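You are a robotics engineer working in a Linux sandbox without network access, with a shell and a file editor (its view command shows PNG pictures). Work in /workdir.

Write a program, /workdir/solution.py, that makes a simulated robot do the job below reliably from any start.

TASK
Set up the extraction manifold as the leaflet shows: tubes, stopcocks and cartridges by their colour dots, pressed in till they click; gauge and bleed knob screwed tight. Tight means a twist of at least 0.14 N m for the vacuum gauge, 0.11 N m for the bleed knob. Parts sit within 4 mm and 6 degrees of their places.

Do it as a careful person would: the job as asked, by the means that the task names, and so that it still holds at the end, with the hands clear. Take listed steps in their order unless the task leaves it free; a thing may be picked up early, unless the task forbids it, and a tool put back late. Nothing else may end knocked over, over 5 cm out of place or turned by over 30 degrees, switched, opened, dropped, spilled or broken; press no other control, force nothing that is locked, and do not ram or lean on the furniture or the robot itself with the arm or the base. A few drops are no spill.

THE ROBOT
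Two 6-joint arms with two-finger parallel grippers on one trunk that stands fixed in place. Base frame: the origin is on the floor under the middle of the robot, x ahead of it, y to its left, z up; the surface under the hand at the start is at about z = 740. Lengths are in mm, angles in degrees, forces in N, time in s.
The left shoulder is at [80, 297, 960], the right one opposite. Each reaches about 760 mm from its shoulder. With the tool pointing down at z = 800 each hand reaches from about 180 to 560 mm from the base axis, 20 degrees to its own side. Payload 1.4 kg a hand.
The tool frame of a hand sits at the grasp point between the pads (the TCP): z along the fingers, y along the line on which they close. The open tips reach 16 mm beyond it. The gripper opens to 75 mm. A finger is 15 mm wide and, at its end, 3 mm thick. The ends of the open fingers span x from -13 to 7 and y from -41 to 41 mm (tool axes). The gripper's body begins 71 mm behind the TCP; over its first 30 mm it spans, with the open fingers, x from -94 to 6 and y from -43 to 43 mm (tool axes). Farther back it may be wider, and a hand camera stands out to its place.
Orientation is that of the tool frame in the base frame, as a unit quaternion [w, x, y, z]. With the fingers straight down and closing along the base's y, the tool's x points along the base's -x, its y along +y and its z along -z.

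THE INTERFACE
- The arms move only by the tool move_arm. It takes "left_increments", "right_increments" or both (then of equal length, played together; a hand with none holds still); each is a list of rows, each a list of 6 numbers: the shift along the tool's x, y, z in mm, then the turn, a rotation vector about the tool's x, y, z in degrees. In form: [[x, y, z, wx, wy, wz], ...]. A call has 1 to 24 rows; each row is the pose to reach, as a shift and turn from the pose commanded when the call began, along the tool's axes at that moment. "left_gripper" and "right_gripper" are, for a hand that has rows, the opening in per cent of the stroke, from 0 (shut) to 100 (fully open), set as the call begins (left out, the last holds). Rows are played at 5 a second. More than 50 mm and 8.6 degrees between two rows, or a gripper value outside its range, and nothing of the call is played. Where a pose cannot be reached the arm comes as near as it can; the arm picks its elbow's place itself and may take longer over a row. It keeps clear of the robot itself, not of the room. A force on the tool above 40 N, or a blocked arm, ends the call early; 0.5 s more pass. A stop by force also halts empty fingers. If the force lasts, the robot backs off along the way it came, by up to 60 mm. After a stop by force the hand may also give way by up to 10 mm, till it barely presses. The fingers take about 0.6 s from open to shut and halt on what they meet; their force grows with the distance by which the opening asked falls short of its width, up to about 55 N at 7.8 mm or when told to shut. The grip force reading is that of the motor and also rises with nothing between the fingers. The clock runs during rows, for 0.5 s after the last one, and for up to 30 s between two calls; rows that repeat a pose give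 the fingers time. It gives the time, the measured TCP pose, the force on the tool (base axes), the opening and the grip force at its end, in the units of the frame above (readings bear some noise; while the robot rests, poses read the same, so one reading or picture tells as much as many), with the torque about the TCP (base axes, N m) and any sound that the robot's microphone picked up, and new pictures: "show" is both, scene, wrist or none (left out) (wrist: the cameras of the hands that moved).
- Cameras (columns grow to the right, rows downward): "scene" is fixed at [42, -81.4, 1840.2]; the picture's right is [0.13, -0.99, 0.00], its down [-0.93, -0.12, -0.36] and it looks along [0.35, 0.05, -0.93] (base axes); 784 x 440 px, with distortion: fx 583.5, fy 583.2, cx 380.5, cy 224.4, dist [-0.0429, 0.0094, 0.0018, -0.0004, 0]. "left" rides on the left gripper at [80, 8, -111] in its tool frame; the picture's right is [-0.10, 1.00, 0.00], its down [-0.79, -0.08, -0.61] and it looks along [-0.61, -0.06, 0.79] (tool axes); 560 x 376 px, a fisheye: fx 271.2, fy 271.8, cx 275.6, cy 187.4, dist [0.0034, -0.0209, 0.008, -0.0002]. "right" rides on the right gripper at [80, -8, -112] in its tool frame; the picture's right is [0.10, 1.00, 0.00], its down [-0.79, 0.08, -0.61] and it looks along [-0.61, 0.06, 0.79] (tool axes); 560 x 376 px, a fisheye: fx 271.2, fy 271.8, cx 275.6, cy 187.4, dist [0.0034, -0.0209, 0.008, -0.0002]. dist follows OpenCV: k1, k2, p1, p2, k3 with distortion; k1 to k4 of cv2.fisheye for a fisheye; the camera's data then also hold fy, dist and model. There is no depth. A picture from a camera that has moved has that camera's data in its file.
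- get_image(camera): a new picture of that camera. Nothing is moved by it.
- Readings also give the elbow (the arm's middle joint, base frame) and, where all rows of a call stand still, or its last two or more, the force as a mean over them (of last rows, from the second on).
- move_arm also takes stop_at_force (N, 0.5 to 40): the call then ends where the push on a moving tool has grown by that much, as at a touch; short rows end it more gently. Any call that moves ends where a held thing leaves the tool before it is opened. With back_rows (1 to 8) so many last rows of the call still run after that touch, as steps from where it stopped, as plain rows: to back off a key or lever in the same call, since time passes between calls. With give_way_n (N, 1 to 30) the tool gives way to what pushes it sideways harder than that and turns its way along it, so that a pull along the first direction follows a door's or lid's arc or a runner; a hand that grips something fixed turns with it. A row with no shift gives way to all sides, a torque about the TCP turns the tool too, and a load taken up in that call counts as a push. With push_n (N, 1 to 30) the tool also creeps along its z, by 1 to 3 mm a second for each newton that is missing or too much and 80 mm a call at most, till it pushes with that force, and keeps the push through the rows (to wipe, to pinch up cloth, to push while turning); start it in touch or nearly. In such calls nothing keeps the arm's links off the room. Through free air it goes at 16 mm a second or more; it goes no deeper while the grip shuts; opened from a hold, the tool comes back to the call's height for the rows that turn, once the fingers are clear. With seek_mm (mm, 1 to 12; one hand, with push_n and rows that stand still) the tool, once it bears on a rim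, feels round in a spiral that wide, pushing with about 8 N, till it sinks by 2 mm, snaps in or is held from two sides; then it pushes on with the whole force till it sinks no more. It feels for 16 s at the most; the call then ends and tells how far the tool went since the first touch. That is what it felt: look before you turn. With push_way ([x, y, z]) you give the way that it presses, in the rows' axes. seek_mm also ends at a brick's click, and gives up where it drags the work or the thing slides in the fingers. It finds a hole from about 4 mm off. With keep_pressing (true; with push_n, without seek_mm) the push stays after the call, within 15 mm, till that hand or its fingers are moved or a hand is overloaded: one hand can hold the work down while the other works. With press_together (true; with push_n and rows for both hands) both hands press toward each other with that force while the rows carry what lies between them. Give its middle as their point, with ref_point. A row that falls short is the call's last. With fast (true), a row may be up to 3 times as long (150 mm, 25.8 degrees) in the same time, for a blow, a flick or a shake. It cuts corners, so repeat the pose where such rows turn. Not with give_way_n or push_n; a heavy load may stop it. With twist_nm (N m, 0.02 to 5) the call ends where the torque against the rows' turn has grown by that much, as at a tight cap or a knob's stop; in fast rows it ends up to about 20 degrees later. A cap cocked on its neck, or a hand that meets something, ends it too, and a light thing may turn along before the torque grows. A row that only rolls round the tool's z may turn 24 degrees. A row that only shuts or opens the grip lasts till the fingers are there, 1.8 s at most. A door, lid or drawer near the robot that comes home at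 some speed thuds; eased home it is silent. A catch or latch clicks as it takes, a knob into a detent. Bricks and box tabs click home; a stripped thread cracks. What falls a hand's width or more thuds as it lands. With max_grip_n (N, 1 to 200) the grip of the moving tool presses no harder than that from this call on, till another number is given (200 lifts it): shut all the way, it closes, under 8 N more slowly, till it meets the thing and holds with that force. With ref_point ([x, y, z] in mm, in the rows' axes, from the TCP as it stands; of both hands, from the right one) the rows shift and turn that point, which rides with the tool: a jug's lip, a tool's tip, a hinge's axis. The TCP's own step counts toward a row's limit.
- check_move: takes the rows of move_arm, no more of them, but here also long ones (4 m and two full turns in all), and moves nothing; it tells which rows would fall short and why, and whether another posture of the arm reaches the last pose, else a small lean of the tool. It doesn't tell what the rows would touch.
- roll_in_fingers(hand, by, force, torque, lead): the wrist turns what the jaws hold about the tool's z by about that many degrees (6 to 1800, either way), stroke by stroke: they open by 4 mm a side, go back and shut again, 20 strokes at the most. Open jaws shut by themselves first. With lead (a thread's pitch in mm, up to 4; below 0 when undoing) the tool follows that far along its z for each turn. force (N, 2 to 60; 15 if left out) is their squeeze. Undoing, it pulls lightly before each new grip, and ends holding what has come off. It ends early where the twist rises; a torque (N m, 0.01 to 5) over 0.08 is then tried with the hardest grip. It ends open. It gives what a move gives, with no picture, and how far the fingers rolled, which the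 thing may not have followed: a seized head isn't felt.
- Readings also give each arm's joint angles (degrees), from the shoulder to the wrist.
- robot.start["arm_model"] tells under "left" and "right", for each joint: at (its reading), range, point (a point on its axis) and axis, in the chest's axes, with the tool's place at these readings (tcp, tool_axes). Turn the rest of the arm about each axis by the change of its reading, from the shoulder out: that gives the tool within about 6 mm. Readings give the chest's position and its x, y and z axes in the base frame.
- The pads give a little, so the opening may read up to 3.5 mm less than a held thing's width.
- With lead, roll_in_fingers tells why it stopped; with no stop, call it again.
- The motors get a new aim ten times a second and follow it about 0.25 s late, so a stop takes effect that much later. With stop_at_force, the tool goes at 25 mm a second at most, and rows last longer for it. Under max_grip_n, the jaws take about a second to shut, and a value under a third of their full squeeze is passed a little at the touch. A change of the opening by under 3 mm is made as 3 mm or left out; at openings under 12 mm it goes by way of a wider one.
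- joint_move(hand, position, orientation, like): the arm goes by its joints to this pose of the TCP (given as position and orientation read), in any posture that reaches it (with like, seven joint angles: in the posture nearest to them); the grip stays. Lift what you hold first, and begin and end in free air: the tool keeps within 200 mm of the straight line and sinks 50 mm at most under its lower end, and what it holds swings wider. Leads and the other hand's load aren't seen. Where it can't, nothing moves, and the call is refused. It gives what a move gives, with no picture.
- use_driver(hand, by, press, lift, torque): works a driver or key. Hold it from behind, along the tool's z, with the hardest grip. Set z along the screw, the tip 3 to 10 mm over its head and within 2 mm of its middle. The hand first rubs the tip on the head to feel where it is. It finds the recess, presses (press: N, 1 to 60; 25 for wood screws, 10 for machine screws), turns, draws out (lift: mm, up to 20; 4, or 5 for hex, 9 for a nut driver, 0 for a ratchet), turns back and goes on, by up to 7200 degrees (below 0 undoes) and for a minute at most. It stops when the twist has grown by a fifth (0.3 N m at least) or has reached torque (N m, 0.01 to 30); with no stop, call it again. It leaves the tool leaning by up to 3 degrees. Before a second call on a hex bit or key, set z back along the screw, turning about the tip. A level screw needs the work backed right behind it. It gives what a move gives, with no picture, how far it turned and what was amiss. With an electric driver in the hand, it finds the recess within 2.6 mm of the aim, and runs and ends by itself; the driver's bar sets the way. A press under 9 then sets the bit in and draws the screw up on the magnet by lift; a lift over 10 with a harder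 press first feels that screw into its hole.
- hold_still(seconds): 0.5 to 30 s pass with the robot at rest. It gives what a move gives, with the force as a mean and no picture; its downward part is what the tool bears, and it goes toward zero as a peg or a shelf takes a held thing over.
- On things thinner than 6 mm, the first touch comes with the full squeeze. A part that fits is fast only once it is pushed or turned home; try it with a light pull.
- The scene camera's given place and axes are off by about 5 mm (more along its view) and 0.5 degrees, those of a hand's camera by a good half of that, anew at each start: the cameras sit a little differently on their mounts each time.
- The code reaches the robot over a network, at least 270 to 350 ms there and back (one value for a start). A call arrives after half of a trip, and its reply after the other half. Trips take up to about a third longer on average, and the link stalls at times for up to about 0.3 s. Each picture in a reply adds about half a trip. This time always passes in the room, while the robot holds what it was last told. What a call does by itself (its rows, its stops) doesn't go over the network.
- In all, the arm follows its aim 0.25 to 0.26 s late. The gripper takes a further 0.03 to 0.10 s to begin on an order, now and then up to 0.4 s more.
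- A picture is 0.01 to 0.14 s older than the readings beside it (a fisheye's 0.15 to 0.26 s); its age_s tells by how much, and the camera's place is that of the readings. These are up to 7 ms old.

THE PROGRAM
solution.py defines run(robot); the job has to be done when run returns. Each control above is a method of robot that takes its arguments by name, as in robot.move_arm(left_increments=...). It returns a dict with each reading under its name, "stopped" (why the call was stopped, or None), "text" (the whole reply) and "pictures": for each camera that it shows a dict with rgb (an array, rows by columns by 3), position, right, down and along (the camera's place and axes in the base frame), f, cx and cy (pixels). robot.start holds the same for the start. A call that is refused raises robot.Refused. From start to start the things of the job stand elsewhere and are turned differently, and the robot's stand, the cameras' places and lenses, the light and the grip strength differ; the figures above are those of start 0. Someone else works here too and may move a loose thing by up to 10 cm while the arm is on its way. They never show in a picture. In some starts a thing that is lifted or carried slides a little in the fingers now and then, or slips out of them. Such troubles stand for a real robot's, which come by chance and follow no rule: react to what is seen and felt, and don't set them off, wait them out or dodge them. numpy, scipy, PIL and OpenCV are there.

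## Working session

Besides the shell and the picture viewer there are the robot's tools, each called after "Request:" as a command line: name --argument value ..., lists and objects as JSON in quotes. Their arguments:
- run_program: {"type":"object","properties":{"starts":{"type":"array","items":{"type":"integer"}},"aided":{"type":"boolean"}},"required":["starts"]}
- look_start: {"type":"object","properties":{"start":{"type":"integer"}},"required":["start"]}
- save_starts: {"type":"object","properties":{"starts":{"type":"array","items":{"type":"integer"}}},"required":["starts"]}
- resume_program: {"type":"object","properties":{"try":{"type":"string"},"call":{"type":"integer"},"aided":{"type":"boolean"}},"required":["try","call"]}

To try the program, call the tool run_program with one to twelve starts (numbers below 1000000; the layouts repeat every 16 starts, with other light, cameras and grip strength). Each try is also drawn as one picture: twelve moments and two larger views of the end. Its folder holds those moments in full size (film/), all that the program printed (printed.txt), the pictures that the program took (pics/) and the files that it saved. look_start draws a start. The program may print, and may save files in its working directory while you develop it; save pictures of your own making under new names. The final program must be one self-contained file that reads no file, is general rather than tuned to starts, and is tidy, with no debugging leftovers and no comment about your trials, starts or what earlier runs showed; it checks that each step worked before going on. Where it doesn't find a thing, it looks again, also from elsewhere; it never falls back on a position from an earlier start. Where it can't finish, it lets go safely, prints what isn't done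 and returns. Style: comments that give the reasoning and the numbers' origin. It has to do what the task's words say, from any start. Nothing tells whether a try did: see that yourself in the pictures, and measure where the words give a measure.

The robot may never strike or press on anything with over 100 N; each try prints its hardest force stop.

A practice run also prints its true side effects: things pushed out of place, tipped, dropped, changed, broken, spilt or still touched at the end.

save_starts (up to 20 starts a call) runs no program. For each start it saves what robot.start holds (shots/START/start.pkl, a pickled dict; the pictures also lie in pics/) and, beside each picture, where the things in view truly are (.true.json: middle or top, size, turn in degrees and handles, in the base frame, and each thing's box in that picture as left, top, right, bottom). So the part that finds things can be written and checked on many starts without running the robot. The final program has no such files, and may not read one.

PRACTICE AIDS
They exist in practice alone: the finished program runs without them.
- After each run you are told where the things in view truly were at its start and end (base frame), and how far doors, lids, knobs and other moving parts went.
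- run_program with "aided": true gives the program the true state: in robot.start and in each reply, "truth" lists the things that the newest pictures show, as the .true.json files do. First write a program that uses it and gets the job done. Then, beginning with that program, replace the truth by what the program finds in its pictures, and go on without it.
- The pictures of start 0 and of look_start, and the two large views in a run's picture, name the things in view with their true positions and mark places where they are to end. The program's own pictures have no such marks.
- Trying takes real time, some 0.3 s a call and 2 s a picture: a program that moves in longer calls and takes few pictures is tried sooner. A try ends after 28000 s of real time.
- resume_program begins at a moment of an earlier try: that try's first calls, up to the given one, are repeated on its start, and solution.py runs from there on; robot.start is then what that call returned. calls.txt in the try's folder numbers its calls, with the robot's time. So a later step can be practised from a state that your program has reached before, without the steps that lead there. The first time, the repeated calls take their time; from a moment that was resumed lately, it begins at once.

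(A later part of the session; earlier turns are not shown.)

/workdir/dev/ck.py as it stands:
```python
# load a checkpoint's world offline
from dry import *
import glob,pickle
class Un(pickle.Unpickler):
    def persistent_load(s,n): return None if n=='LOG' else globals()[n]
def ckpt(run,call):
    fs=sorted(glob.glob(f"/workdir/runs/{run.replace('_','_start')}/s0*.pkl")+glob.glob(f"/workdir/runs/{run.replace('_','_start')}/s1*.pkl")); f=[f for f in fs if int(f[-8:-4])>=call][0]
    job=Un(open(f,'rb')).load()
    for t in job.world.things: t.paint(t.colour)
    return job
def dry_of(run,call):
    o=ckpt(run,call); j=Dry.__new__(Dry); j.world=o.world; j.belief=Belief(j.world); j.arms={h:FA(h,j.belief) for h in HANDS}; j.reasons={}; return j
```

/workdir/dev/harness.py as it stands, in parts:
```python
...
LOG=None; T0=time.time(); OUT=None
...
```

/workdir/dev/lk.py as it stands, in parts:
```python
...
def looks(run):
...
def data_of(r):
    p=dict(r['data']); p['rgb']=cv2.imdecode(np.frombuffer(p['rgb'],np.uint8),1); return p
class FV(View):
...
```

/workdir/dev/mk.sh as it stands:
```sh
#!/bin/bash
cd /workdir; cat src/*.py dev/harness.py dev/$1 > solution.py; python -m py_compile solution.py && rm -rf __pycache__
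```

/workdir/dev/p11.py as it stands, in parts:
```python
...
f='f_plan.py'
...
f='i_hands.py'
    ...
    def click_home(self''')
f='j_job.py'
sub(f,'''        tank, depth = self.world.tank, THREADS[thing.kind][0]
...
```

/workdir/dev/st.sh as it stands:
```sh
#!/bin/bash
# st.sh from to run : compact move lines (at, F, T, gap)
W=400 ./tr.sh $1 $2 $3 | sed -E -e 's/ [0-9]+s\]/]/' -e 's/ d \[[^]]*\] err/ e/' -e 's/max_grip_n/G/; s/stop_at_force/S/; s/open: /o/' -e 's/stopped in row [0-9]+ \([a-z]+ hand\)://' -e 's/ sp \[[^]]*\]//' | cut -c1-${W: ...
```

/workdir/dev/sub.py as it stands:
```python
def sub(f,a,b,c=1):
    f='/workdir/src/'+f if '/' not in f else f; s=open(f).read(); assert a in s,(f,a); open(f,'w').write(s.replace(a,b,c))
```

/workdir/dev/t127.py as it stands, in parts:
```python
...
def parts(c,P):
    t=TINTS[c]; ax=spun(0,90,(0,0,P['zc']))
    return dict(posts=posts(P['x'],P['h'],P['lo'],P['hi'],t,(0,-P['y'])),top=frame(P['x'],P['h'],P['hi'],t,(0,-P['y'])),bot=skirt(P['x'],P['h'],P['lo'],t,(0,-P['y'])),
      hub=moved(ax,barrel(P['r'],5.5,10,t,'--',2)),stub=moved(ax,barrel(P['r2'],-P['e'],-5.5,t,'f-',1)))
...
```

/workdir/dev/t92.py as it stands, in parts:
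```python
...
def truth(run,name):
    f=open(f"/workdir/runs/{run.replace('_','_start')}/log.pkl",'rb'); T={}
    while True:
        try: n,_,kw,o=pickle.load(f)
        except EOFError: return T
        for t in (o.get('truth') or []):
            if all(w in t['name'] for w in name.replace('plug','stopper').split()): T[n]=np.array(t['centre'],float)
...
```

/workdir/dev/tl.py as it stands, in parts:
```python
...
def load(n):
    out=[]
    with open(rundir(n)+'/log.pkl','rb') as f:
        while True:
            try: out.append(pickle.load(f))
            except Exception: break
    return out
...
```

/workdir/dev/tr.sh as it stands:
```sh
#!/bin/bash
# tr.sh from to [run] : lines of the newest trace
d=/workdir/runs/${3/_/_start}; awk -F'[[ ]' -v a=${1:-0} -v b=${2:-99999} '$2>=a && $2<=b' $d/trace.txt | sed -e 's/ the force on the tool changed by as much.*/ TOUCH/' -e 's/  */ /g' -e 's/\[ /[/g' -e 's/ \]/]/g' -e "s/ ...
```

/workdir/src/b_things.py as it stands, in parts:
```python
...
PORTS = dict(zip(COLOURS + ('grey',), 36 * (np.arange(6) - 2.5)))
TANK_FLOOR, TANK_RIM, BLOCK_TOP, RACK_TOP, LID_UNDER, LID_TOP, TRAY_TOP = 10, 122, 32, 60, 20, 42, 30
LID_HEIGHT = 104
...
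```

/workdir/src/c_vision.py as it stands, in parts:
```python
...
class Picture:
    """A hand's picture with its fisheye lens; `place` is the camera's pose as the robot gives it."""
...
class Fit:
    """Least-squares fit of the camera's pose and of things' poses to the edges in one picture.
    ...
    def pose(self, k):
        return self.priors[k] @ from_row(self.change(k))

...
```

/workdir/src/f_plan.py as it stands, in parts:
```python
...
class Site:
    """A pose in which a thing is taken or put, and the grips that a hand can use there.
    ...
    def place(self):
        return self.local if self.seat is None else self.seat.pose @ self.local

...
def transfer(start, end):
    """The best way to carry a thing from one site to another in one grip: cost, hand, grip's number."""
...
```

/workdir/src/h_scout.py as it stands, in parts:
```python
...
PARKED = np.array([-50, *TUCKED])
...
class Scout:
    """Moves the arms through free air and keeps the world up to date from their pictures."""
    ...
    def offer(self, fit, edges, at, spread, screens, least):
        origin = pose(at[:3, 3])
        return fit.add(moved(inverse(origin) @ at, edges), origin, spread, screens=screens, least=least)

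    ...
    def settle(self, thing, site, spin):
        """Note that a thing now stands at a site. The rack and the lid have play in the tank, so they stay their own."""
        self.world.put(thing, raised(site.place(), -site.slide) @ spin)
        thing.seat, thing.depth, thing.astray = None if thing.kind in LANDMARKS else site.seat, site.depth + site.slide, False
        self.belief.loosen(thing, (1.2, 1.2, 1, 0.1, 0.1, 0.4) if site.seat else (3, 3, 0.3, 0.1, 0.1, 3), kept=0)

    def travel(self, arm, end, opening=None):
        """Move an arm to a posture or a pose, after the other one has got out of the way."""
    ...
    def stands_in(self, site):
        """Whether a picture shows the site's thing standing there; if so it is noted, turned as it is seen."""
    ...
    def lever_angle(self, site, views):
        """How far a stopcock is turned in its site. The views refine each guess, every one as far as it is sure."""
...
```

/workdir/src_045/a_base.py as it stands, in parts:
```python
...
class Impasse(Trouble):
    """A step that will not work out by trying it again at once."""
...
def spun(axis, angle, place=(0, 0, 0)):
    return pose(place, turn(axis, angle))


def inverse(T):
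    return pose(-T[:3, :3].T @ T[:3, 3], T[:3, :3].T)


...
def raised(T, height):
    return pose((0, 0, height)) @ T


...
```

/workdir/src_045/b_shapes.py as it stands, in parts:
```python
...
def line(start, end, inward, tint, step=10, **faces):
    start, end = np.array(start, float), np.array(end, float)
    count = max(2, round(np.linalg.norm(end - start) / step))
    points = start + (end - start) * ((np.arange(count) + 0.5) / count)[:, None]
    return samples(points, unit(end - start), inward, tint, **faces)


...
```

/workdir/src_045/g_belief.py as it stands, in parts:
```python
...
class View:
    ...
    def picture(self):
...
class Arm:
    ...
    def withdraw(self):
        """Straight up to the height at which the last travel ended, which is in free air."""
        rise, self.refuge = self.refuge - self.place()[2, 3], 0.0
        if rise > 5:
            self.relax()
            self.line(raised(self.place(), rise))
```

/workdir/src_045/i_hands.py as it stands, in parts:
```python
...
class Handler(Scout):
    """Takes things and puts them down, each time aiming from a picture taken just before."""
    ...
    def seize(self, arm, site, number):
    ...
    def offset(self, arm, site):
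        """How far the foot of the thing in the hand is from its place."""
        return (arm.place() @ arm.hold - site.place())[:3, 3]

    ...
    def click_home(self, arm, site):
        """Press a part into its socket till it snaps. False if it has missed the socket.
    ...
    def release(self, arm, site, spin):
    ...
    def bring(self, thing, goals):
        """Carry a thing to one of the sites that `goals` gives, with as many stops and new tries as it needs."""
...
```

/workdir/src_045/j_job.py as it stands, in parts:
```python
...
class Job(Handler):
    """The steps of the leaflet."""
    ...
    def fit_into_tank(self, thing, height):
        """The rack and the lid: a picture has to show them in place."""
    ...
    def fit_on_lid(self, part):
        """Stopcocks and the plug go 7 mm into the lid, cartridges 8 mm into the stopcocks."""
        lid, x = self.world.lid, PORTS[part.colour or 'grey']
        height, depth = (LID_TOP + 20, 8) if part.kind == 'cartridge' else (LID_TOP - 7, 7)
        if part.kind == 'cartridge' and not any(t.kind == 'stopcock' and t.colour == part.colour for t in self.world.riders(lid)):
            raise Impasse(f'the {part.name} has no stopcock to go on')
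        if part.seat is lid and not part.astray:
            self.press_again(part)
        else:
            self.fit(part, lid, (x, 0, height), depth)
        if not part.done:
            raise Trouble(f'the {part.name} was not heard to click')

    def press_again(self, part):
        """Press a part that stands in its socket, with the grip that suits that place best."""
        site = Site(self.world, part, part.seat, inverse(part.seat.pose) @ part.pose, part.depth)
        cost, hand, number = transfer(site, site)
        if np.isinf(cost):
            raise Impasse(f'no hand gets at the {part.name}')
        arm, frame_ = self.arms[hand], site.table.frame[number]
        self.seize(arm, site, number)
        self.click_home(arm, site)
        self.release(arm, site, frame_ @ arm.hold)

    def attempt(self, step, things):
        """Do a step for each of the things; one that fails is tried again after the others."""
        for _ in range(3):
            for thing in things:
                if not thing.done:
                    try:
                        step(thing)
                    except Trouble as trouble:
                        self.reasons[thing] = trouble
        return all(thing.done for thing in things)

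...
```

```bash
cd /workdir; cat dev/harness.py | cut -c1-220 | head -120; ls runs/041_start162 | grep -v jpg | tr '\n' ' '
```

```text
# ================================================================ development only
import pickle, time, sys, re, os, traceback, glob
np.set_printoptions(precision=1,suppress=True,linewidth=220)
class Log:
    def __init__(s,r,n=0):
        s.r=r; s.start=r.start; s.Refused=r.Refused; s.f=open('log.pkl','wb'); s.n=n; s.put('start',{},r.start); s.truth={}
    def put(s,name,kw,out):
        o=out
        if isinstance(out,dict):
            o=dict(out)
            if 'pictures' in o: o['pictures']={c:{k:(cv2.imencode('.png',v)[1].tobytes() if k=='rgb' else v) for k,v in p.items()} for c,p in o['pictures'].items()}
        pickle.dump((s.n,name,kw,o),s.f); s.f.flush(); s.n+=1
    def __getattr__(s,name):
        def call(**kw):
            if time.time()-T0>MAXS: raise Enough()
            try: out=getattr(s.r,name)(**kw)
            except s.r.Refused as e:
                s.put(name,kw,{'refused':str(e)}); raise
            s.put(name,kw,out); s.last=out
            for t in out.get('truth') or []: s.truth[t['name']]=t
            return out
        return call
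LOG=None; T0=time.time(); OUT=None
def say(*a):
    print(f'[{LOG.n-1} {time.time()-T0:.0f}s]',*a,file=OUT,flush=True)
def drawfit(fit,sc=2,im=None):
    p=fit.picture; im=cv2.resize(p.rgb,None,fx=sc,fy=sc,interpolation=cv2.INTER_CUBIC) if im is None else im
    for k,it in enumerate(fit.items,1):
        for u in p.project(apply(fit.view(k),fit.visible(k)[:,POINT])): cv2.circle(im,tuple(np.round(((u+.5)*sc-.5)*4).astype(int)),4,(0,255,0) if it['held'] else (255,0,255),-1,cv2.LINE_AA,2)
    return im
HELD=[None]
_ml=Scout.match_load
def match_load(self,view,picture):
    HELD[0]=_ml(self,view,picture); return HELD[0]
Scout.match_load=match_load
_match=Scout.match
def match(self,view,*a,**k):
    before=view.tool(); arm=view.arm; HELD[0]=None; g=arm.grasp
    fit,seen=_match(self,view,*a,**k); h=HELD[0]
    say('look',arm.hand[0],'d',to_row(inverse(before)@view.tool()),'sp',self.belief.spread(arm.hand,view.joints)[:3],' '.join(f"{t.name.replace(' ','_')}:{fit.items[n-1]['count']}/{fit.items[n-1]['share']*100:.0f}" for t
    if view.n==LOG.n-1:
        im=drawfit(fit); im=drawfit(h,im=im) if h else im
        cv2.imwrite(f'f{view.n:04d}.jpg',im[::-1,::-1,::-1],[1,85])
        with open('looks.pkl','ab') as f: pickle.dump(dict(n=view.n,hand=arm.hand,before=before,tool=view.tool(),mount=arm.mount,gap=view.gap,grasp=g,hold=arm.hold,load=view.load and view.load.name,spread=self.belief.spr
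    return fit,seen
Scout.match=match
_ti=Trouble.__init__
def ti(s,m):
    say('TROUBLE',m); Exception.__init__(s,m); TROUBLES[0]+=1
    if TROUBLES[0]>MAXT: raise Enough()
Trouble.__init__=ti
def traced(cls,name,fmt):
    f=getattr(cls,name)
    def g(self,*a,**k):
        say('>>',name,fmt(self,*a,**k)); return f(self,*a,**k)
    setattr(cls,name,g)
sitename=lambda s: f"{s.thing.name}@{s.seat.name if s.seat else 'bench'}{s.local[:3,3]}"
traced(Handler,'seize',lambda s,arm,site,n: f"{sitename(site)} {arm.hand} lean{site.table.lean[n]:.0f} tilt{site.table.tilt[n]:.0f} h{site.table.height[n]:.0f}")
traced(Handler,'put',lambda s,arm,site: sitename(site))
traced(Handler,'release',lambda s,arm,site,spin: f"off {s.offset(arm,site)} tilt {angle_between((arm.place()@arm.hold)[:3,2],site.at[:3,2]):.1f}")
traced(Handler,'drag',lambda s,site: sitename(site))
traced(Scout,'relocate',lambda s,t,*a: t.name)
traced(Scout,'inspect',lambda s,t,p,r: f'{t.name} {p[:2]} missed {t.missed}')
traced(Job,'screw',lambda s,t: t.name)
_off=Handler.offset
def offset(s,arm,site):
    r=_off(s,arm,site); say('offset',r); return r
Handler.offset=offset
_vi=View.__init__
def vi(self,*a): _vi(self,*a); self.n=LOG.n-1
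View.__init__=vi
_accept=Scout.accept
def accept(self,thing,s):
    _accept(self,thing,s); say('found',thing.name,'in',s.view.n,round(s.merit),round(s.share,2),thing.pose[:3,3],thing.pose[:3,2],round(heading(thing.pose[:,0]),1))
Scout.accept=accept
_scan=Scout.scan
def scan(self,view,thing,*a):
    r=_scan(self,view,thing,*a)
    if r and (a or thing.kind in RESTS): say('scan',thing.name,view.n,' '.join(f'{s.merit:.0f}/{s.share*100:.0f}@{s.middle[0]:.0f},{s.middle[1]:.0f}^{s.pose[2,2]:.1f}' for s in r[:3]))
    return r
Scout.scan=scan
_play=Arm.play
def play(self,rows,opening=None,**o):
    r0=self.read; a0=self.aim; ok=_play(self,rows,opening,**o); want=a0@from_row(np.array(rows[-1],float))
    extra=[l[:150] for l in self.text.split('\n') if not re.match(r'(left|right)_|time|chest|stops so|(left|right) joints allow|truth',l)]
    say(self.hand[0],len(rows),'d',self.read[:3,3]-r0[:3,3],'err',self.read[:3,3]-want[:3,3],round(apart(self.read,want)[1],1),'at',self.place()[:3,3],'F',self.force,'T',np.round(self.torque*100).astype(int),'gap',self.g
    return ok
Arm.play=play
class Pk(pickle.Pickler):
    def persistent_id(s,o):
        if isinstance(o,Log): return 'LOG'
        if isinstance(o,type) and globals().get(o.__name__) is o and o.__module__==Scout.__module__: return o.__name__
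class Un(pickle.Unpickler):
    def persistent_load(s,n): return LOG if n=='LOG' else globals()[n]
def checkpoint(job,tag=''):
    with open(f's{LOG.n-1:04d}.pkl','wb') as f: Pk(f).dump(job)
    say('CHECKPOINT',tag)
def stepped(name):
    f=getattr(Job,name)
    def g(self,thing,*a,**k):
        checkpoint(self,f'{name} {thing.name}'); return f(self,thing,*a,**k)
    setattr(Job,name,g)
for name in ('fit_valve','fit_into_tank','fit_tube','fit_on_lid','screw'): stepped(name)
def begin(robot,resume=None):
    global LOG,OUT
    OUT=open('trace.txt','w')
    if resume and robot.start['time']>0:
        LOG=Log(robot,resume[1]); job=Un(open(glob.glob(f'/workdir/runs/{resume[0]}*/s{resume[1]:04d}.pkl')[0],'rb')).load()
        for t in job.world.things: t.paint(t.colour)
        return LOG,job
    LOG=Log(robot); return LOG,None
class Enough(Exception): pass
def run(robot):
    robot,job=begin(robot,RESUME)
    try:
        try:
            if job is None:
                job=Job(robot); job.survey()
calls.txt film film.png log.pkl looks.pkl pics printed.txt s0058.pkl s0093.pkl s0133.pkl s0171.pkl s0223.pkl s0245.pkl s0267.pkl s0286.pkl s0308.pkl s0331.pkl s0373.pkl s0395.pkl s0421.pkl s0451.pkl s0480.pkl s0510.pkl s0541.pkl s0568.pkl s0597.pkl s0629.pkl s0660.pkl s0689.pkl solution.py trace.txt 
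```

```bash
cd /workdir; grep -E "not heard" runs/0*/trace.txt | cut -c1-130; cat dev/t93.py | cut -c1-260; cat dev/t132.py | cut -c1-260; grep -n "looks.pkl" dev/harness.py | cut -c100-500; cd dev; a=$(grep -n ">> put yellow stopcock@lid" ../runs/040_start164/trace.txt | head -1 | cut -d: -f1); sed -n "$((a+3)),$((a+30))p" ../runs/040_start164/trace.txt | sed -e 's/  */ /g' -e 's/\[ /[/g' | cut -c1-170
```

```text
runs/024_start3/trace.txt:[785 3795s] TROUBLE the yellow cartridge was not heard to click
runs/024_start38/trace.txt:[748 3592s] TROUBLE the yellow cartridge was not heard to click
runs/026_start49/trace.txt:[591 3460s] TROUBLE the blue stopcock was not heard to click
runs/026_start51/trace.txt:[614 3683s] TROUBLE the red stopcock was not heard to click
runs/028_start0/trace.txt:[270 1091s] TROUBLE the plug was not heard to click
runs/028_start7/trace.txt:[493 1889s] TROUBLE the yellow cartridge was not heard to click
runs/039_start143/trace.txt:[767 2817s] TROUBLE the blue stopcock was not heard to click
# lever_angle on recorded looks at tray stopcocks
from lk import *
for run,name,ns,hole in (('028_1','red stopcock',(258,262),21),('028_6','yellow stopcock',(541,544),-105),('028_7','yellow stopcock',(325,331),-105),('028_9','red stopcock',(352,360),21)):
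    L=looks(run); j=ckpt(run,150); w=j.world; t=[t for t in w.things if t.name==name][0]; j.match=lambda v:None
    n=max(m for m in L if m<=ns[1]); r=L[n]
    for o in w.things:
        if o.name in r['things']: o.pose=r['things'][o.name][0]
    out=[]
    for o in w.parts['stopcock']:
        loc=inverse(w.tray.pose)@o.pose if o is not t else pose((hole,-48,22)); o.astray=True
        out.append(f"{'*'*(o is t)}{j.lever_angle(Site(w,o,w.tray,loc),[FV(j,r)]):.0f}"); o.astray=False
    print(run,n,out,'tray',round(heading(w.tray.pose[:,0])))
from lk import *
L=looks('036_96'); j=ckpt('036_96',300); w=j.world; by={t.name:t for t in w.things}
r=L[615]
for t in w.things: t.pose=None; t.holder=None; t.astray=False
for name,(T,seat,d) in r['things'].items():
    if name in by: by[name].pose=T; by[name].seat=by.get(seat)
t=by['yellow stopcock']; print('believed',heading((inverse(w.tray.pose)@t.pose)[:,0]),'placed',heading((inverse(L[595]['things']['tray'][0])@L[595]['tool']@L[595]['hold'])[:,0]))
j.match=lambda v:None
s=Site(w,t,w.tray,pose((-105,-48,22)),8)
for ns in((604,),(615,),(604,615)): print(ns,j.lever_angle(s,[FV(j,L[n]) for n in ns]))
tool=view.tool(),mount=arm.mount,gap=view.gap,grasp=g,hold=arm.hold,load=view.load and view.load.name,spread=self.belief.spread(arm.hand,view.joints),things={t.name:(t.pose,t.seat and t.seat.name,t.depth) for t in self.world.placed()}),f)
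[582 2324s] l 9 d [-65. -100. 126.9] err [-0.2 -1.3 -1.4] 0.3 at [508.2 140.1 967.2] F [3.4 -0.6 0.9] T [-1 2 -4] gap 10.4 
[583 2328s] l 6 d [-1. -80.6 -23.1] err [-0.1 -1.2 -0.2] 0.2 at [508.3 60.3 943.3] F [-0.8 0.5 -0.5] T [-1 -4 -2] gap 10.4 
[584 2330s] look l d [0.1 -0.3 -0.6 0. 0. 0. ] sp [0.8 0.8 0.4] lid:235/78 tank:21/100 leaflet:44/72 HELD [-0.1 0. -0.1 0.1 -0.7 0.2] 20 0.69
[585 2334s] l 4 d [0.9 3.5 -13.2] err [-0.7 0.5 -1.7] 0.5 at [508. 61.8 931. ] F [1. -0.8 0.4] T [-3 -4 -2] gap 10.4 
[586 2336s] look l d [0.2 0.5 0.5 -0. -0. -0. ] sp [0.8 0.8 0.4] lid:236/77 rack:18/72 tank:23/96 HELD [-0.3 -0. -0.2 0.1 -0.4 0.5] 18 0.64
[586 2336s] offset [-0.7 1.2 16.6]
[587 2340s] l 3 d [-0.1 -3.3 -2.1] err [0.3 -0. 2. ] 0.2 at [509.4 60.9 928.1] F [-4.1 2.2 0. ] T [0 -1 -5] gap 10.4 {'stop_at_force': 8}
[588 2344s] l 3 d [-1.8 0.6 -5.8] err [-1.5 0.6 -1.3] 0.4 at [507.7 61.6 922.4] F [1.2 -0.7 1.2] T [-1 2 -3] gap 10.4 {'stop_at_force': 8}
[588 2344s] offset [-1.6 0.7 8.7]
[589 2346s] l 1 d [3.2 -1. 2.4] err [1.7 -0.4 1.6] 0.2 at [510.6 60.2 924.7] F [1. -0.3 0.8] T [0 -1 3] gap 10.4 {'stop_at_force': 8}
[589 2346s] offset [1.6 -0.9 11. ]
[590 2349s] l 2 d [-2.3 1. -4.3] err [-0.6 0.6 -2.2] 0.2 at [508.3 61.2 920.4] F [1.1 -0.9 1.3] T [-1 1 -3] gap 10.4 {'stop_at_force': 8}
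[590 2349s] offset [-0.8 0.2 6.8]
[591 2352s] l 3 d [-0.2 -0.4 -4.1] err [-0.7 0.2 -0.3] 0.3 at [508.3 61.1 916.3] F [2. -0.8 0.6] T [3 -1 -1] gap 10.4 
[592 2356s] l 2 d [0.8 1.2 -2.5] err [-2.2 -0.2 1.5] 0.4 at [509.2 62.5 913.9] F [0.9 -0.4 5.6] T [0 4 -1] gap 10.4 
[593 2360s] l 2 d [0.5 0.8 -0.7] err [-0.6 -1. 4.5] 0.8 at [509.6 63. 913.3] F [-2.8 0. 2.6] T [-1 1 2] gap 10.4 
[594 2365s] l 2 d [-1.6 -0.7 -1.8] err [13.8 -7.7 12.3] 4.5 at [508.2 62.6 911.6] F [1.3 -0.5 12. ] T [4 -4 3] gap 10.4 
[595 2368s] l 2 d [0.4 1.5 -0.9] err [12.4 -8. 14.4] 4.4 at [508.6 64.1 910.8] F [0.7 -1.9 17. ] T [4 -3 -2] gap 10.4 
[596 2372s] l 2 d [-0.4 -1.8 -1.2] err [11.1 -6.6 14.6] 3.9 at [508.2 62.3 909.6] F [-1.1 1. 14.7] T [-32 -29 -4] gap 10.4 heard: snap
[597 2376s] l 2 d [-0.4 1.3 -1. ] err [15.5 -8.3 18.8] 5.5 at [507.3 62.8 908.6] F [-2.1 0.7 19.8] T [-20 -20 2] gap 10.4 
[598 2380s] l 2 d [-0.1 -1.9 2. ] err [11.5 -4.1 11.5] 3.6 at [507.5 61.3 910.5] F [-2.5 1.6 9.5] T [-14 -28 1] gap 10.4 
[599 2384s] l 2 d [0. -0.4 1.9] err [9.5 -2.6 5.9] 2.8 at [507.4 60.8 912.3] F [-0.2 0.2 3.1] T [-8 -21 -2] gap 10.4 
[600 2388s] l 2 d [0.6 -0.6 0.8] err [5.1 -0.3 2.4] 1.4 at [508.2 60.5 913.1] F [-2.5 2.1 -1.6] T [-6 -13 4] gap 10.4 
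[600 2388s] offset [-1.2 -0.1 -0.6]
[600 2388s] offset [-1.2 -0.1 -0.6]
[600 2388s] >> release off [-1.2 -0.1 -0.6] tilt 1.2
[601 2390s] l 1 d [0.5 0.4 0.5] err [0.5 0.3 0.5] 0.2 at [508.3 60.2 913.6] F [-4.4 2. -2. ] T [-8 -5 1] gap 10.4 
[602 2393s] l 1 d [-0.1 -0.6 0.5] err [0.4 -0.3 1. ] 0.0 at [508.5 60.2 914.1] F [3.8 -0.6 -0.4] T [-1 4 -2] gap 28.4 {'open': 28.0}
```

```bash
cd /workdir/dev; W=165 ./st.sh 728 768 039_143 | sed -e 's/gap //' | cut -c1-150; grep -n -A14 -E "seize blue stopcock@lid" ../runs/039_start143/trace.txt | sed -e 's/  */ /g' -e 's/\[ /[/g' | cut -c1-160; cat lk.py | cut -c1-250
```

```text
[728] l 4 e [0.4 0.2 0.1] 0.3 at [279.2 215.3 811.1] F [0. -0.8 -0.7] T [3 3 1] 10.2 {S: 8}
[729] l 2 e [0.9 0.2 -0.4] 0.2 at [279.4 214.7 808.1] F [1.3 -0.2 0.] T [1 0 -1] 10.2 {S: 8}
[729] offset [0.5 -0.5 10.6]
[730] l 1 e [-1.2 -0.3 0.] 0.3 at [277.6 214.9 808.] F [0.5 0.1 -0.6] T [0 2 2] 10.2 {S: 8}
[730] offset [-1.2 -0.2 10.5]
[731] l 1 e [0.6 -0.4 0.5] 0.2 at [279.4 214.7 808.] F [0.1 0.5 0.2] T [-3 -1 3] 10.2 {S: 8}
[731] offset [0.6 -0.3 10.5]
[732] l 8 e [-0. -0.4 4.] 0.1 at [278.8 214.8 797.5] F [-0.3 -0.7 0.1] T [-2 -1 6] 10.2 {S: 6}  TOUCH
[732] offset [-0. -0.4 -0.]
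[732] offset [-0. -0.4 -0.]
[732] >> release off [-0. -0.4 -0.] tilt 0.0
[733] l 1 e [-0.6 0.2 -0.1] 0.2 at [278.4 215.3 797.4] F [0.2 0.6 0.6] T [0 -2 0] 28.1 {o28.0}
[734] l 4 e [0.5 0.5 -0.8] 0.0 at [278.9 215.8 826.6] F [0.4 -0.1 -1.] T [-1 0 1] 28.1 
[734] >> seize blue stopcock@tray[-63. -48. 22.] right lean25 tilt0 h29
[735] l 4 e [0. 0.1 -0.5] 0.2 at [278.9 215.9 861.2] F [0.8 -0.6 -0.5] T [-2 -3 2] 28.1 
[736] l 19 e [-1.9 1.1 -1.1] 0.5 at [274.1 558.5 975.5] F [0.6 -1.1 -0.2] T [3 3 -2] 28.1 
[737] r 23 e [0.1 0.5 0.4] 0.2 at [500.4 -247.7 940.2] F [-2. -0.2 -1.4] T [0 1 0] 28.4 
[738] r 23 e [-1.9 -0.5 -0.3] 0.2 at [269.5 192.3 861.8] F [0. 1.4 0.8] T [-1 3 -1] 28.4 
[739] r 1 e [-2. -0.6 -0.7] 0.2 at [268.3 192.8 861.2] F [-0.2 -2. -1.] T [0 1 2] 28.4 
[740] r 4 e [-2. -1. 0.4] 0.3 at [277.3 211.4 827.2] F [-1.1 -1.2 0.5] T [-3 0 -1] 28.4 {o28.0}
[741] look r d [0.3 1.1 -0.2 0.1 -0. -0.1] tray:165/89
[742] r 3 e [-0.1 0.2 0.2] 0.3 at [279.2 213.1 815.1] F [-2.4 -3.6 0.1] T [6 0 4] 28.4 
[743] r 5 e [0.8 -0.1 -0.7] 0.2 at [280.2 212.8 796.3] F [-1.2 -3.5 -0.3] T [0 -3 -1] 28.4 {S: 6}
[744] r 1 e [-0.1 0.7 -0.1] 0.4 at [279.6 213.5 796.8] F [-0.7 -0.6 0.5] T [1 2 3] 10.2 {G: 200, o0.0}
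[745] r 4 e [-0.5 -1.1 -3.] 0.3 at [279.1 212.3 823.8] F [0.1 0. -1.4] T [5 0 3] 10.2 
[745] >> put blue stopcock@lid[18. 0. 35.]
[746] r 4 e [-0.5 0.1 -0.9] 0.1 at [278.7 212.3 858.] F [0.1 -0.5 -0.3] T [5 -4 -3] 10.2 
[747] r 6 e [0.6 -0.1 0.6] 0.5 at [317.9 143.2 895.4] F [1.9 1.3 1.] T [-1 -2 1] 10.2 
[748] r 16 e [0.7 0.8 2.4] 0.2 at [564.6 -46.8 841.2] F [0.4 0.6 0.3] T [-4 -1 4] 10.2 
[749] r 13 e [-1. -0.4 -1.1] 0.4 at [393.9 -191.9 942.] F [1.8 0.6 0.4] T [-1 -3 1] 10.2 
[750] look r d [-0.2 0.5 -0.7 -0. 0. -0.1] lid:182/79 rack:21/75 tray:156/89 leaflet:23/59 HELD [-1.9 -0.3 -1.1 0.1 -1.2 -1.8] 21 0.72
[751] r 3 e [0.2 0.4 1.4] 0.4 at [396.9 -190.9 934.5] F [-1.1 -0.6 -0.9] T [-2 -1 -1] 10.2 
[752] look r d [0. -0.2 -0.2 0.1 -0. 0.] lid:181/80 rack:18/72 tank:10/100 tray:165/88 leaflet:21/60 HELD [-2. -0.3 -1.2 0.1 -1.2 -1.9] 21 0.72
[752] offset [0.7 -0.8 20.3]
[753] r 4 e [-0.5 -0.3 0.7] 0.1 at [396.2 -190.7 927.4] F [-0.3 0.4 0.5] T [-4 -2 -1] 10.2 {S: 8}
[754] r 2 e [-0.1 -0.2 -0.1] 0.1 at [396.6 -190.6 924.1] F [-0.1 0.4 0.4] T [-3 1 -1] 10.2 {S: 8}
[754] offset [-0.1 -0.2 9.9]
[755] r 5 e [0.2 0. 4.5] 0.2 at [396.9 -190.3 921.7] F [-2.9 -1.3 15.5] T [-1 9 3] 10.2 
[756] r 2 e [3.6 1.7 2.9] 1.3 at [395.6 -191. 921.1] F [-2.4 -0.5 6.5] T [-1 3 1] 10.2 
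[757] r 2 e [13.1 3.9 2.5] 3.4 at [393. -191.1 916.7] F [1.8 0.2 0.1] T [-3 -7 -2] 10.2 
[758] r 2 e [16.7 5.2 5.9] 4.3 at [392.8 -191.7 915.2] F [-0.2 0.9 10.6] T [4 -9 -1] 10.2 
[759] r 2 e [19.9 4.2 7.6] 5.1 at [392.2 -191.1 914.5] F [0.9 0. 16.7] T [-1 -3 -2] 10.2 
[760] r 2 e [7.1 2. 2.] 2.0 at [393.5 -190.7 915.7] F [-1.1 -0.6 2.8] T [2 -5 0] 10.2 
[760] offset [-3.4 -0.6 1.5]
[761] r 2 e [13.7 4. 4.6] 3.6 at [393. -190.8 915.3] F [-0.1 -1.2 6.3] T [2 -6 4] 10.2 
[762] r 2 e [16.8 6. 6.7] 4.6 at [392.5 -191.6 915.3] F [0.5 0. 8.4] T [4 -10 -5] 10.2 
[763] r 2 e [17.8 6.6 8.] 5.1 at [392.4 -191.3 914.8] F [1.3 0.1 13.5] T [5 -3 1] 10.2 
[764] r 2 e [3.8 3. 2.] 1.3 at [394.2 -191.6 916.1] F [-1.4 -0.7 2.1] T [3 2 -4] 10.2 
[764] offset [-2.7 -1.7 1.9]
[764] offset [-2.7 -1.7 1.9]
[764] >> release off [-2.7 -1.7 1.9] tilt 0.9
[765] r 1 e [0.3 0.9 0.2] 0.2 at [394.6 -191.1 916.3] F [-1. -0.8 1.] T [2 -2 1] 10.2 
[766] r 1 e [0.3 0.7 0.] 0.4 at [394.5 -190.8 916.1] F [-0.3 -0.1 0.9] T [3 3 -1] 28.1 {o28.0}
[767] r 4 e [0.3 0.3 -2.] 0.1 at [394.8 -190.7 944.1] F [0.4 -0.6 -0.7] T [-2 0 0] 28.1 
[767] TROUBLE the blue stopcock was not heard to click
[767] CHECKPOINT fit_on_lid green stopcock
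[767] >> seize green stopcock@tray[63. -48. 22.] right lean10 tilt0 h29
[768] r 4 e [0. -0.5 -0.7] 0.0 at [394.8 -191.2 978.4] F [-1.1 -0.4 -0.5] T [2 -1 -3] 28.1 
1048:[854 3151s] >> seize blue stopcock@lid[18. 0. 35.] right lean20 tilt0 h29
1049-[855 3153s] r 7 d [-5.1 -107.9 34.4] err [-0.1 -0.6 -0.8] 0.6 at [395.1 -192.2 977.7] F [0.4 0.1 1.1] T [-3 2 2] gap 28.4 
1050-[856 3155s] r 4 d [-0.9 1.8 -32.8] err [-0.4 -0.6 1.3] 0.1 at [394.8 -192.2 944.9] F [0.4 0.5 -0.3] T [1 2 -1] gap 28.4 {'open': 28.0}
1051-[857 3156s] look r d [-0.2 -0. -0.3 -0. 0. 0. ] sp [0.8 0.9 0.4] lid:240/76 tank:12/100 tray:174/91 leaflet:26/62
1052-[858 3158s] r 3 d [-0.2 1.1 -14.1] err [-0.1 0.2 -0.4] 0.1 at [394.9 -191.3 931.1] F [0.5 -0.6 0.5] T [2 -3 -3] gap 28.4 
1053-[859 3160s] r 5 d [0. -0.3 -17.4] err [-0. -0.2 0.2] 0.1 at [394.9 -191.4 913.7] F [0.8 0.4 0.6] T [-2 -2 -3] gap 28.4 {'stop_at_force': 6}
1054-[860 3162s] r 1 d [-0.5 0.7 -0.3] err [-0.5 0.5 -0.1] 0.2 at [394.4 -191. 913.4] F [0.3 -0.3 1.4] T [-1 2 1] gap 10.6 {'max_grip_n': 200, 'open': 0.0}
1055-[861 3166s] r 2 d [-0.1 -0.5 -0.4] err [2.9 2. 2.3] 1.0 at [394.3 -191.5 913. ] F [1. 0.6 7.2] T [1 5 0] gap 10.6 
1056-[862 3170s] r 2 d [0.3 0.5 -0.3] err [3. 1.1 3.2] 1.0 at [394.6 -191. 912.7] F [-0.4 -1. 9.7] T [-1 3 -1] gap 10.6 
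1057-[863 3175s] r 2 d [0. -0.8 -0.2] err [7.8 3.8 5.2] 2.1 at [394.6 -191.6 912.5] F [-0.8 -0.1 8.4] T [2 -3 1] gap 10.6 
1058-[864 3180s] r 2 d [-0.8 -0.5 -0.8] err [14.7 4.5 8.1] 4.1 at [393.6 -191.5 911.7] F [0.2 0.8 16.8] T [2 -3 1] gap 10.6 
1059-[865 3184s] r 2 d [-0.3 -0.1 -0.9] err [15.4 2.3 8.2] 4.1 at [393.2 -191.2 910.7] F [0.5 -0.5 17.7] T [2 -5 0] gap 10.6 heard: snap
1060-[866 3189s] r 2 d [-0.2 0.2 -0.5] err [16.4 4.2 9.5] 4.4 at [393.2 -191.5 910.2] F [-0.4 -0.3 21. ] T [2 -1 2] gap 10.6 
1061-[867 3193s] r 2 d [0.8 0.1 1.1] err [10.2 2.8 5.4] 2.7 at [393.9 -191.1 911.4] F [0.2 0. 10.6] T [4 -3 2] gap 10.6 
1062-[868 3197s] r 2 d [0.4 0.9 0.9] err [2. 1.3 1. ] 0.6 at [394.6 -191.2 912.2] F [-1.4 -1.3 0.1] T [3 -3 1] gap 10.6 
# recorded looks of a run: picture + tool pose
from ck import *
def looks(run):
    d='/workdir/runs/'+run.replace('_','_start'); L={}
    with open(d+'/looks.pkl','rb') as f:
        while True:
            try: r=pickle.load(f); L[r['n']]=r
            except EOFError: break
    with open(d+'/log.pkl','rb') as f:
        while True:
            try: n,name,kw,o=pickle.load(f)
            except EOFError: break
            if n in L: L[n]['data']=o['pictures'][L[n]['hand']]
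    return L
def data_of(r):
    p=dict(r['data']); p['rgb']=cv2.imdecode(np.frombuffer(p['rgb'],np.uint8),1); return p
class FV(View):
    def __init__(s,j,r):
        s.arm=j.arms[r['hand']]; s.arm.mount=r['mount']; s.data=data_of(r); s.gap=r['gap']; s.T=r['tool']; s.joints=posture(r['hand'],s.T); s.load=None; s.n=r['n']
    def tool(s): return s.T
def crop(v,point,half=30,sc=5,edges=None,T=None):
    p=v.picture(); C=inverse(v.camera()); c=p.project(apply(C,point)); k=half*271/np.linalg.norm(apply(C,point)); z=half*sc/k
    M=np.array([[-z,0,half*sc+z*c[0]],[0,-z,half*sc+z*c[1]]]); im=cv2.warpAffine(p.rgb[:,:,::-1].copy(),M,(2*half*sc,)*2,flags=cv2.INTER_CUBIC)
    if edges is not None:
        e=edges[facing(edges,apply(inverse(T),v.camera()[:3,3]))]
        for u in p.project(apply(C@T,e[:,POINT])): cv2.circle(im,tuple(np.rint((M@np.r_[u,1])*4).astype(int)),5,(255,0,255),-1,cv2.LINE_AA,2)
    cv2.putText(im,str(v.n),(3,14),0,.5,(0,255,255),1); return im
def sheet(ims,cols):
    ims=ims+[0*ims[0]]*(-len(ims)%cols); cv2.imwrite('/workdir/v/a.png',np.vstack([np.hstack(ims[i:i+cols]) for i in range(0,len(ims),cols)]))
```

```bash
cd /workdir/dev; cat > t161.py <<'E'
from lk import *
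import sys,json
def own():
    j=ckpt('040_164',600); w=j.world
    for t in w.things: t.pose=None; t.seat=None; t.holder=None
    w.lid.pose=spun(2,-91,(507,5,844)); t=[t for t in w.parts['stopcock'] if t.colour=='yellow'][0]; red=[t for t in w.parts['stopcock'] if t.colour=='red'][0]
    j.match=lambda v:None
    for n in (738,740,757,845):
        d='/workdir/runs/045_start196/pics/'; p=json.load(open(f'{d}{n}_left.json')); p['rgb']=cv2.imencode('.png',cv2.imread(f'{d}{n}_left.png')[:,:,::-1])[1].tobytes()
        m=j.arms['left'].given_mount; r=dict(hand='left',mount=m,data=p,gap=10 if n!=757 else 28,n=n,tool=None); r['tool']=Picture(data_of(r)).place@inverse(m)
        v=FV(j,r); f=Fit(v.picture(),v.T,m,[7,7,7,2,2,2]); k=j.offer(f,w.lid.edges,w.lid.pose,[.1]*6,None,.4); v.T=f.pose(0)
        print(n,k,round(f.last['share'],2),[round(j.lever_angle(Site(w,o,w.lid,pose((PORTS[o.colour],0,35)),7),[v])) for o in (t,red)])
def rec(run):
    L=looks(run); j=ckpt(run,150); w=j.world; by={t.name:t for t in w.things}; j.match=lambda v:None; out=[]
    for n,r in L.items():
        if not (r['load'] or '').endswith('stopcock'): continue
        for t in w.things: t.pose=None; t.holder=None; t.astray=False; t.seat=None
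        for name,(T,seat,d) in r['things'].items():
            if name in by: by[name].pose=T; by[name].seat=by.get(seat)
        near=[t for t in w.parts['stopcock'] if t.seat is w.lid and np.hypot(*(t.pose-r['tool'])[:2,3])<45]
        for t in near: out.append(round((j.lever_angle(Site(w,t,w.lid,pose((PORTS[t.colour],0,35)),7),[FV(j,r)])+180)%360-180))
    print(run,out)
for a in sys.argv[1:]: own() if a=='own' else rec(a)
E
export OMP_NUM_THREADS=1; (timeout 250 python t161.py own 041_162 041_165 041_166 > /tmp/o1 2>&1 &); timeout 250 python t161.py 041_168 041_171 041_172 041_174 2>&1 | tail; sleep 3; tail /tmp/o1
```

```text
041_168 [-2, 0, 0, -2, -1, -1, -1, 0, -1]
041_171 [0, 1, 1, -2, 1, 1, 0, -1]
041_172 [-4, 0, -4, -5, -2, -2, -2, -2]
041_174 [1, 1, 0, 1, -2, 0, 1, 0]
738 1 0.66 [-17, 0]
740 1 0.59 [-17, 130]
757 1 0.64 [346, 360]
845 1 0.53 [-15, 0]
041_162 [-3, -2, 0, -1, -4, -3, -2, -1]
041_165 [-2, -2, -1, -2, 2, -1, 3, -1]
041_166 [-1, -1, -1, -1, -1, 0, -5, -4]
```

```bash
cd /workdir/dev; cat > e202.py <<'E'
from sub import sub
sub('j_job.py','''            self.press_again(part)
''','''            self.press_again(Site(self.world, part, lid, pose((x, 0, height)), depth))
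''')
s=open('../src/j_job.py').read()
old=s[s.index('    def press_again('):s.index('    def attempt(')]
sub('j_job.py',old,'''    def press_again(self, site):
        """Press a part that stands loose in its socket. A stopcock can turn there, so it is looked at and turned back."""
        part = site.thing
        if part.kind == 'stopcock':
            self.stands_in(site)
        else:
            self.settle(part, site, pose())
        start = Site(self.world, part, site.seat, inverse(site.seat.pose) @ part.pose, site.depth)
        cost, hand, number = transfer(start, site)
        if np.isinf(cost):
            raise Impasse(f'no hand gets at the {part.name}')
        arm = self.arms[hand]
        self.seize(arm, start, number)
        arm.line(site.place() @ inverse(start.place()) @ arm.place())
        self.click_home(arm, site)
        self.release(arm, site, pose())

''')
E
python e202.py; tail -22 harness.py | cut -c1-200; cat x14.py
```

```text
    OUT=open('trace.txt','w')
    if resume and robot.start['time']>0:
        LOG=Log(robot,resume[1]); job=Un(open(glob.glob(f'/workdir/runs/{resume[0]}*/s{resume[1]:04d}.pkl')[0],'rb')).load()
        for t in job.world.things: t.paint(t.colour)
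        return LOG,job
    LOG=Log(robot); return LOG,None
class Enough(Exception): pass
def run(robot):
    robot,job=begin(robot,RESUME)
    try:
        try:
            if job is None:
                job=Job(robot); job.survey()
            body(job)
        except Trouble as trouble:
            print(f'Stopped: {trouble}.')
        job.finish()
    except Enough: print("cut off by the harness")
    except Exception: print(traceback.format_exc()[-500:])
    print(f'calls {LOG.n} real {time.time()-T0:.0f}s cpu {time.process_time():.0f}s troubles {TROUBLES[0]}')
def body(job): job.assemble()
RESUME=None; MAXT=99; MAXS=1e9; TROUBLES=[0]
MAXT=8; MAXS=2500
def body(job): job.attempt(job.fit_valve,[job.world.gauge,job.world.knob]); print([(t.done,job.reasons.get(t)) for t in (job.world.gauge,job.world.knob)])
Job.finish=lambda s:None
```

```bash
cd /workdir/dev; cat > x17.py <<'E'
MAXT=14; MAXS=1500
def body(job):
    w=job.world; job.attempt(lambda lid: job.fit_into_tank(lid,LID_HEIGHT),[w.lid])
    rng=np.random.default_rng(int(abs(w.tank.pose[0,3])*10)); home=Handler.click_home
    S={t.colour:t for t in w.parts['stopcock']}; C={t.colour:t for t in w.parts['cartridge']}
    def soft(s,arm,site):
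        arm.line(raised(arm.place(),-1),1); return abs(s.offset(arm,site)[2])<site.depth-1.5
    def loose(t,angle,height,depth):
        Handler.click_home=soft
        site=lambda: [] if t.seat is w.lid else [Site(w,t,w.lid,spun(2,angle,(PORTS[t.colour or 'grey'],0,height)),depth)]
        job.bring(t,site); Handler.click_home=home
        t.pose=w.lid.pose@pose((PORTS[t.colour or 'grey'],0,height))
    def yaw(t): return LOG.truth[t.name]['yaw']-LOG.truth['manifold lid']['yaw'], LOG.truth[t.name]['centre'][2]
    la=Scout.lever_angle
    def lever(s,site,views):
        a=la(s,site,views); print(site.thing.name,'measured',round((a+180)%360-180),'true',yaw(site.thing)); return a
    Scout.lever_angle=lever
    some=[S[c] for c in ('green','yellow','red')]
    for t in some: loose(t,rng.choice([-1,1])*rng.uniform(8,30),LID_TOP-7,7)
    job.attempt(job.fit_on_lid,some)
    loose(w.plug,0,LID_TOP-7,7); job.attempt(job.fit_on_lid,[w.plug])
    print([(t.name,t.done) for t in some+[w.plug]])
def fin(s):
    for a in s.arms.values(): a.withdraw(); s.travel(a,PARKED)
Job.finish=fin
E
./mk.sh x17.py
```

```text
(no output)
```

Request:
run_program --starts '[196,192,202]' --aided true

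```text
start 196: the program ran to its end; ended at 623 s after 301 calls; force stops 0; side effects: none; picture: runs/046_start196/film.png
truly, at the start (base frame, mm): manifold rack middle [405.0, -302.0, 794.0], turned -91.0 degrees; manifold lid middle [579.0, -323.0, 761.0], turned 62.0 degrees; red collection tube middle [465.0, 335.0, 794.0], turned -81.0 degrees; yellow collection tube middle [478.0, 252.0, 794.0], turned -81.0 degrees; green collection tube middle [452.0, 418.0, 794.0], turned -81.0 degrees; blue collection tube middle [471.0, 294.0, 794.0], turned -81.0 degrees; purple collection tube middle [458.0, 377.0, 794.0], turned -81.0 degrees; red stopcock middle [373.0, 279.0, 779.0], turned -81.0 degrees; red extraction cartridge middle [411.0, 369.0, 781.0], turned -81.0 degrees; yellow stopcock middle [354.0, 403.0, 779.0], turned -81.0 degrees; yellow extraction cartridge middle [424.0, 286.0, 781.0], turned -81.0 degrees; green stopcock middle [380.0, 237.0, 779.0], turned -81.0 degrees; green extraction cartridge middle [417.0, 328.0, 781.0], turned -81.0 degrees; blue stopcock middle [360.0, 362.0, 779.0], turned -81.0 degrees; blue extraction cartridge middle [430.0, 245.0, 781.0], turned -81.0 degrees; purple stopcock middle [367.0, 320.0, 779.0], turned -81.0 degrees
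truly, at the end (base frame, mm): manifold rack middle [405.0, -302.0, 794.0], turned -91.0 degrees; manifold lid middle [508.0, 7.0, 865.0], turned -91.0 degrees; red collection tube middle [465.0, 335.0, 794.0], turned -81.0 degrees; yellow collection tube middle [479.0, 252.0, 794.0], turned -81.0 degrees; green collection tube middle [452.0, 418.0, 794.0], turned -81.0 degrees; blue collection tube middle [472.0, 294.0, 794.0], turned -81.0 degrees; purple collection tube middle [459.0, 377.0, 794.0], turned -81.0 degrees; red stopcock middle [506.0, 97.0, 896.0], turned -89.0 degrees; red extraction cartridge middle [411.0, 369.0, 781.0], turned -81.0 degrees; yellow stopcock middle [506.0, 61.0, 896.0], turned -93.0 degrees; yellow extraction cartridge middle [425.0, 286.0, 781.0], turned -81.0 degrees; green stopcock middle [505.0, 25.0, 896.0], turned -89.0 degrees; green extraction cartridge middle [418.0, 327.0, 781.0], turned -81.0 degrees; blue stopcock middle [361.0, 361.0, 779.0], turned -81.0 degrees; blue extraction cartridge middle [432.0, 245.0, 781.0], turned -81.0 degrees; purple stopcock middle [367.0, 319.0, 779.0], turned -81.0 degrees
green stopcock measured 22 true (24.0, 897.0)
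yellow stopcock measured 22 true (21.0, 897.0)
red stopcock measured -10 true (-10.0, 897.0)
[('green stopcock', True), ('yellow stopcock', True), ('red stopcock', True), ('plug', True)]
calls 302 real 1301s cpu 53s troubles 0

start 192: the program ran to its end; ended at 605 s after 286 calls; force stops 0; side effects: none; picture: runs/046_start192/film.png
truly, at the start (base frame, mm): manifold rack middle [443.0, -416.0, 794.0], turned -66.0 degrees; manifold lid middle [598.0, -369.0, 761.0], turned -98.0 degrees; red collection tube middle [439.0, 209.0, 794.0], turned -87.0 degrees; yellow collection tube middle [444.0, 125.0, 794.0], turned -87.0 degrees; green collection tube middle [434.0, 293.0, 794.0], turned -87.0 degrees; blue collection tube middle [441.0, 167.0, 794.0], turned -87.0 degrees; purple collection tube middle [436.0, 251.0, 794.0], turned -87.0 degrees; red stopcock middle [342.0, 161.0, 779.0], turned -87.0 degrees; red extraction cartridge middle [388.0, 248.0, 781.0], turned -87.0 degrees; yellow stopcock middle [335.0, 287.0, 779.0], turned -87.0 degrees; yellow extraction cartridge middle [393.0, 164.0, 781.0], turned -87.0 degrees; green stopcock middle [345.0, 119.0, 779.0], turned -87.0 degrees; green extraction cartridge middle [391.0, 206.0, 781.0], turned -87.0 degrees; blue stopcock middle [337.0, 245.0, 779.0], turned -87.0 degrees; blue extraction cartridge middle [396.0, 123.0, 781.0], turned -87.0 degrees; purple stopcock middle [340.0, 203.0, 779.0], turned -87.0 degrees
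truly, at the end (base frame, mm): manifold rack middle [443.0, -416.0, 794.0], turned -66.0 degrees; manifold lid middle [472.0, -84.0, 865.0], turned -85.0 degrees; red collection tube middle [439.0, 209.0, 794.0], turned -86.0 degrees; yellow collection tube middle [444.0, 125.0, 794.0], turned -86.0 degrees; blue collection tube middle [441.0, 167.0, 794.0], turned -86.0 degrees; red stopcock middle [460.0, 5.0, 896.0], turned -85.0 degrees; yellow stopcock middle [463.0, -30.0, 896.0], turned -87.0 degrees; yellow extraction cartridge middle [394.0, 164.0, 781.0], turned -86.0 degrees; green stopcock middle [467.0, -66.0, 896.0], turned -83.0 degrees; blue stopcock middle [337.0, 245.0, 779.0], turned -86.0 degrees; blue extraction cartridge middle [396.0, 122.0, 781.0], turned -86.0 degrees; purple stopcock middle [340.0, 203.0, 779.0], turned -86.0 degrees; purple extraction cartridge middle [536.0, 358.0, 749.0], turned -98.0 degrees; blanking stopper middle [480.0, -174.0, 891.0], turned -126.0 degrees; vacuum gauge middle [242.0, 25.0, 760.0], turned 36.0 degrees; bleed knob middle [285.0, -70.0, 755.0], turned 13.0 degrees
green stopcock measured 15 true (16.0, 897.0)
yellow stopcock measured -22 true (-20.0, 897.0)
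red stopcock measured 21 true (20.0, 897.0)
[('green stopcock', True), ('yellow stopcock', True), ('red stopcock', True), ('plug', True)]
calls 287 real 1238s cpu 52s troubles 0

start 202: the program ran to its end; ended at 614 s after 298 calls; force stops 0; side effects: none; picture: runs/046_start202/film.png
truly, at the start (base frame, mm): manifold rack middle [459.0, -393.0, 794.0], turned -92.0 degrees; manifold lid middle [595.0, -300.0, 761.0], turned -109.0 degrees; red collection tube middle [520.0, 315.0, 794.0], turned -84.0 degrees; yellow collection tube middle [529.0, 231.0, 794.0], turned -84.0 degrees; green collection tube middle [512.0, 398.0, 794.0], turned -84.0 degrees; blue collection tube middle [525.0, 273.0, 794.0], turned -84.0 degrees; purple collection tube middle [516.0, 356.0, 794.0], turned -84.0 degrees; red stopcock middle [426.0, 263.0, 779.0], turned -84.0 degrees; red extraction cartridge middle [468.0, 352.0, 781.0], turned -84.0 degrees; yellow stopcock middle [413.0, 388.0, 779.0], turned -84.0 degrees; yellow extraction cartridge middle [477.0, 268.0, 781.0], turned -84.0 degrees; green stopcock middle [430.0, 221.0, 779.0], turned -84.0 degrees; green extraction cartridge middle [472.0, 310.0, 781.0], turned -84.0 degrees; blue stopcock middle [417.0, 346.0, 779.0], turned -84.0 degrees; blue extraction cartridge middle [608.0, 150.0, 749.0], turned 21.0 degrees; purple stopcock middle [421.0, 305.0, 779.0], turned -84.0 degrees
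truly, at the end (base frame, mm): manifold rack middle [459.0, -393.0, 794.0], turned -92.0 degrees; manifold lid middle [542.0, -28.0, 865.0], turned -92.0 degrees; red collection tube middle [520.0, 315.0, 794.0], turned -84.0 degrees; yellow collection tube middle [529.0, 231.0, 794.0], turned -84.0 degrees; green collection tube middle [512.0, 398.0, 794.0], turned -84.0 degrees; blue collection tube middle [525.0, 273.0, 794.0], turned -84.0 degrees; purple collection tube middle [516.0, 356.0, 794.0], turned -84.0 degrees; red stopcock middle [541.0, 62.0, 896.0], turned -92.0 degrees; red extraction cartridge middle [468.0, 351.0, 781.0], turned -84.0 degrees; yellow stopcock middle [540.0, 26.0, 896.0], turned -91.0 degrees; yellow extraction cartridge middle [477.0, 268.0, 781.0], turned -84.0 degrees; green stopcock middle [539.0, -10.0, 896.0], turned -90.0 degrees; green extraction cartridge middle [473.0, 310.0, 781.0], turned -84.0 degrees; blue stopcock middle [417.0, 346.0, 779.0], turned -84.0 degrees; blue extraction cartridge middle [608.0, 150.0, 749.0], turned 21.0 degrees; purple stopcock middle [422.0, 304.0, 779.0], turned -84.0 degrees
green stopcock measured -19 true (-18.0, 897.0)
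yellow stopcock measured -25 true (-26.0, 897.0)
red stopcock measured 15 true (14.0, 897.0)
[('green stopcock', True), ('yellow stopcock', True), ('red stopcock', True), ('plug', True)]
calls 299 real 1241s cpu 55s troubles 0
```

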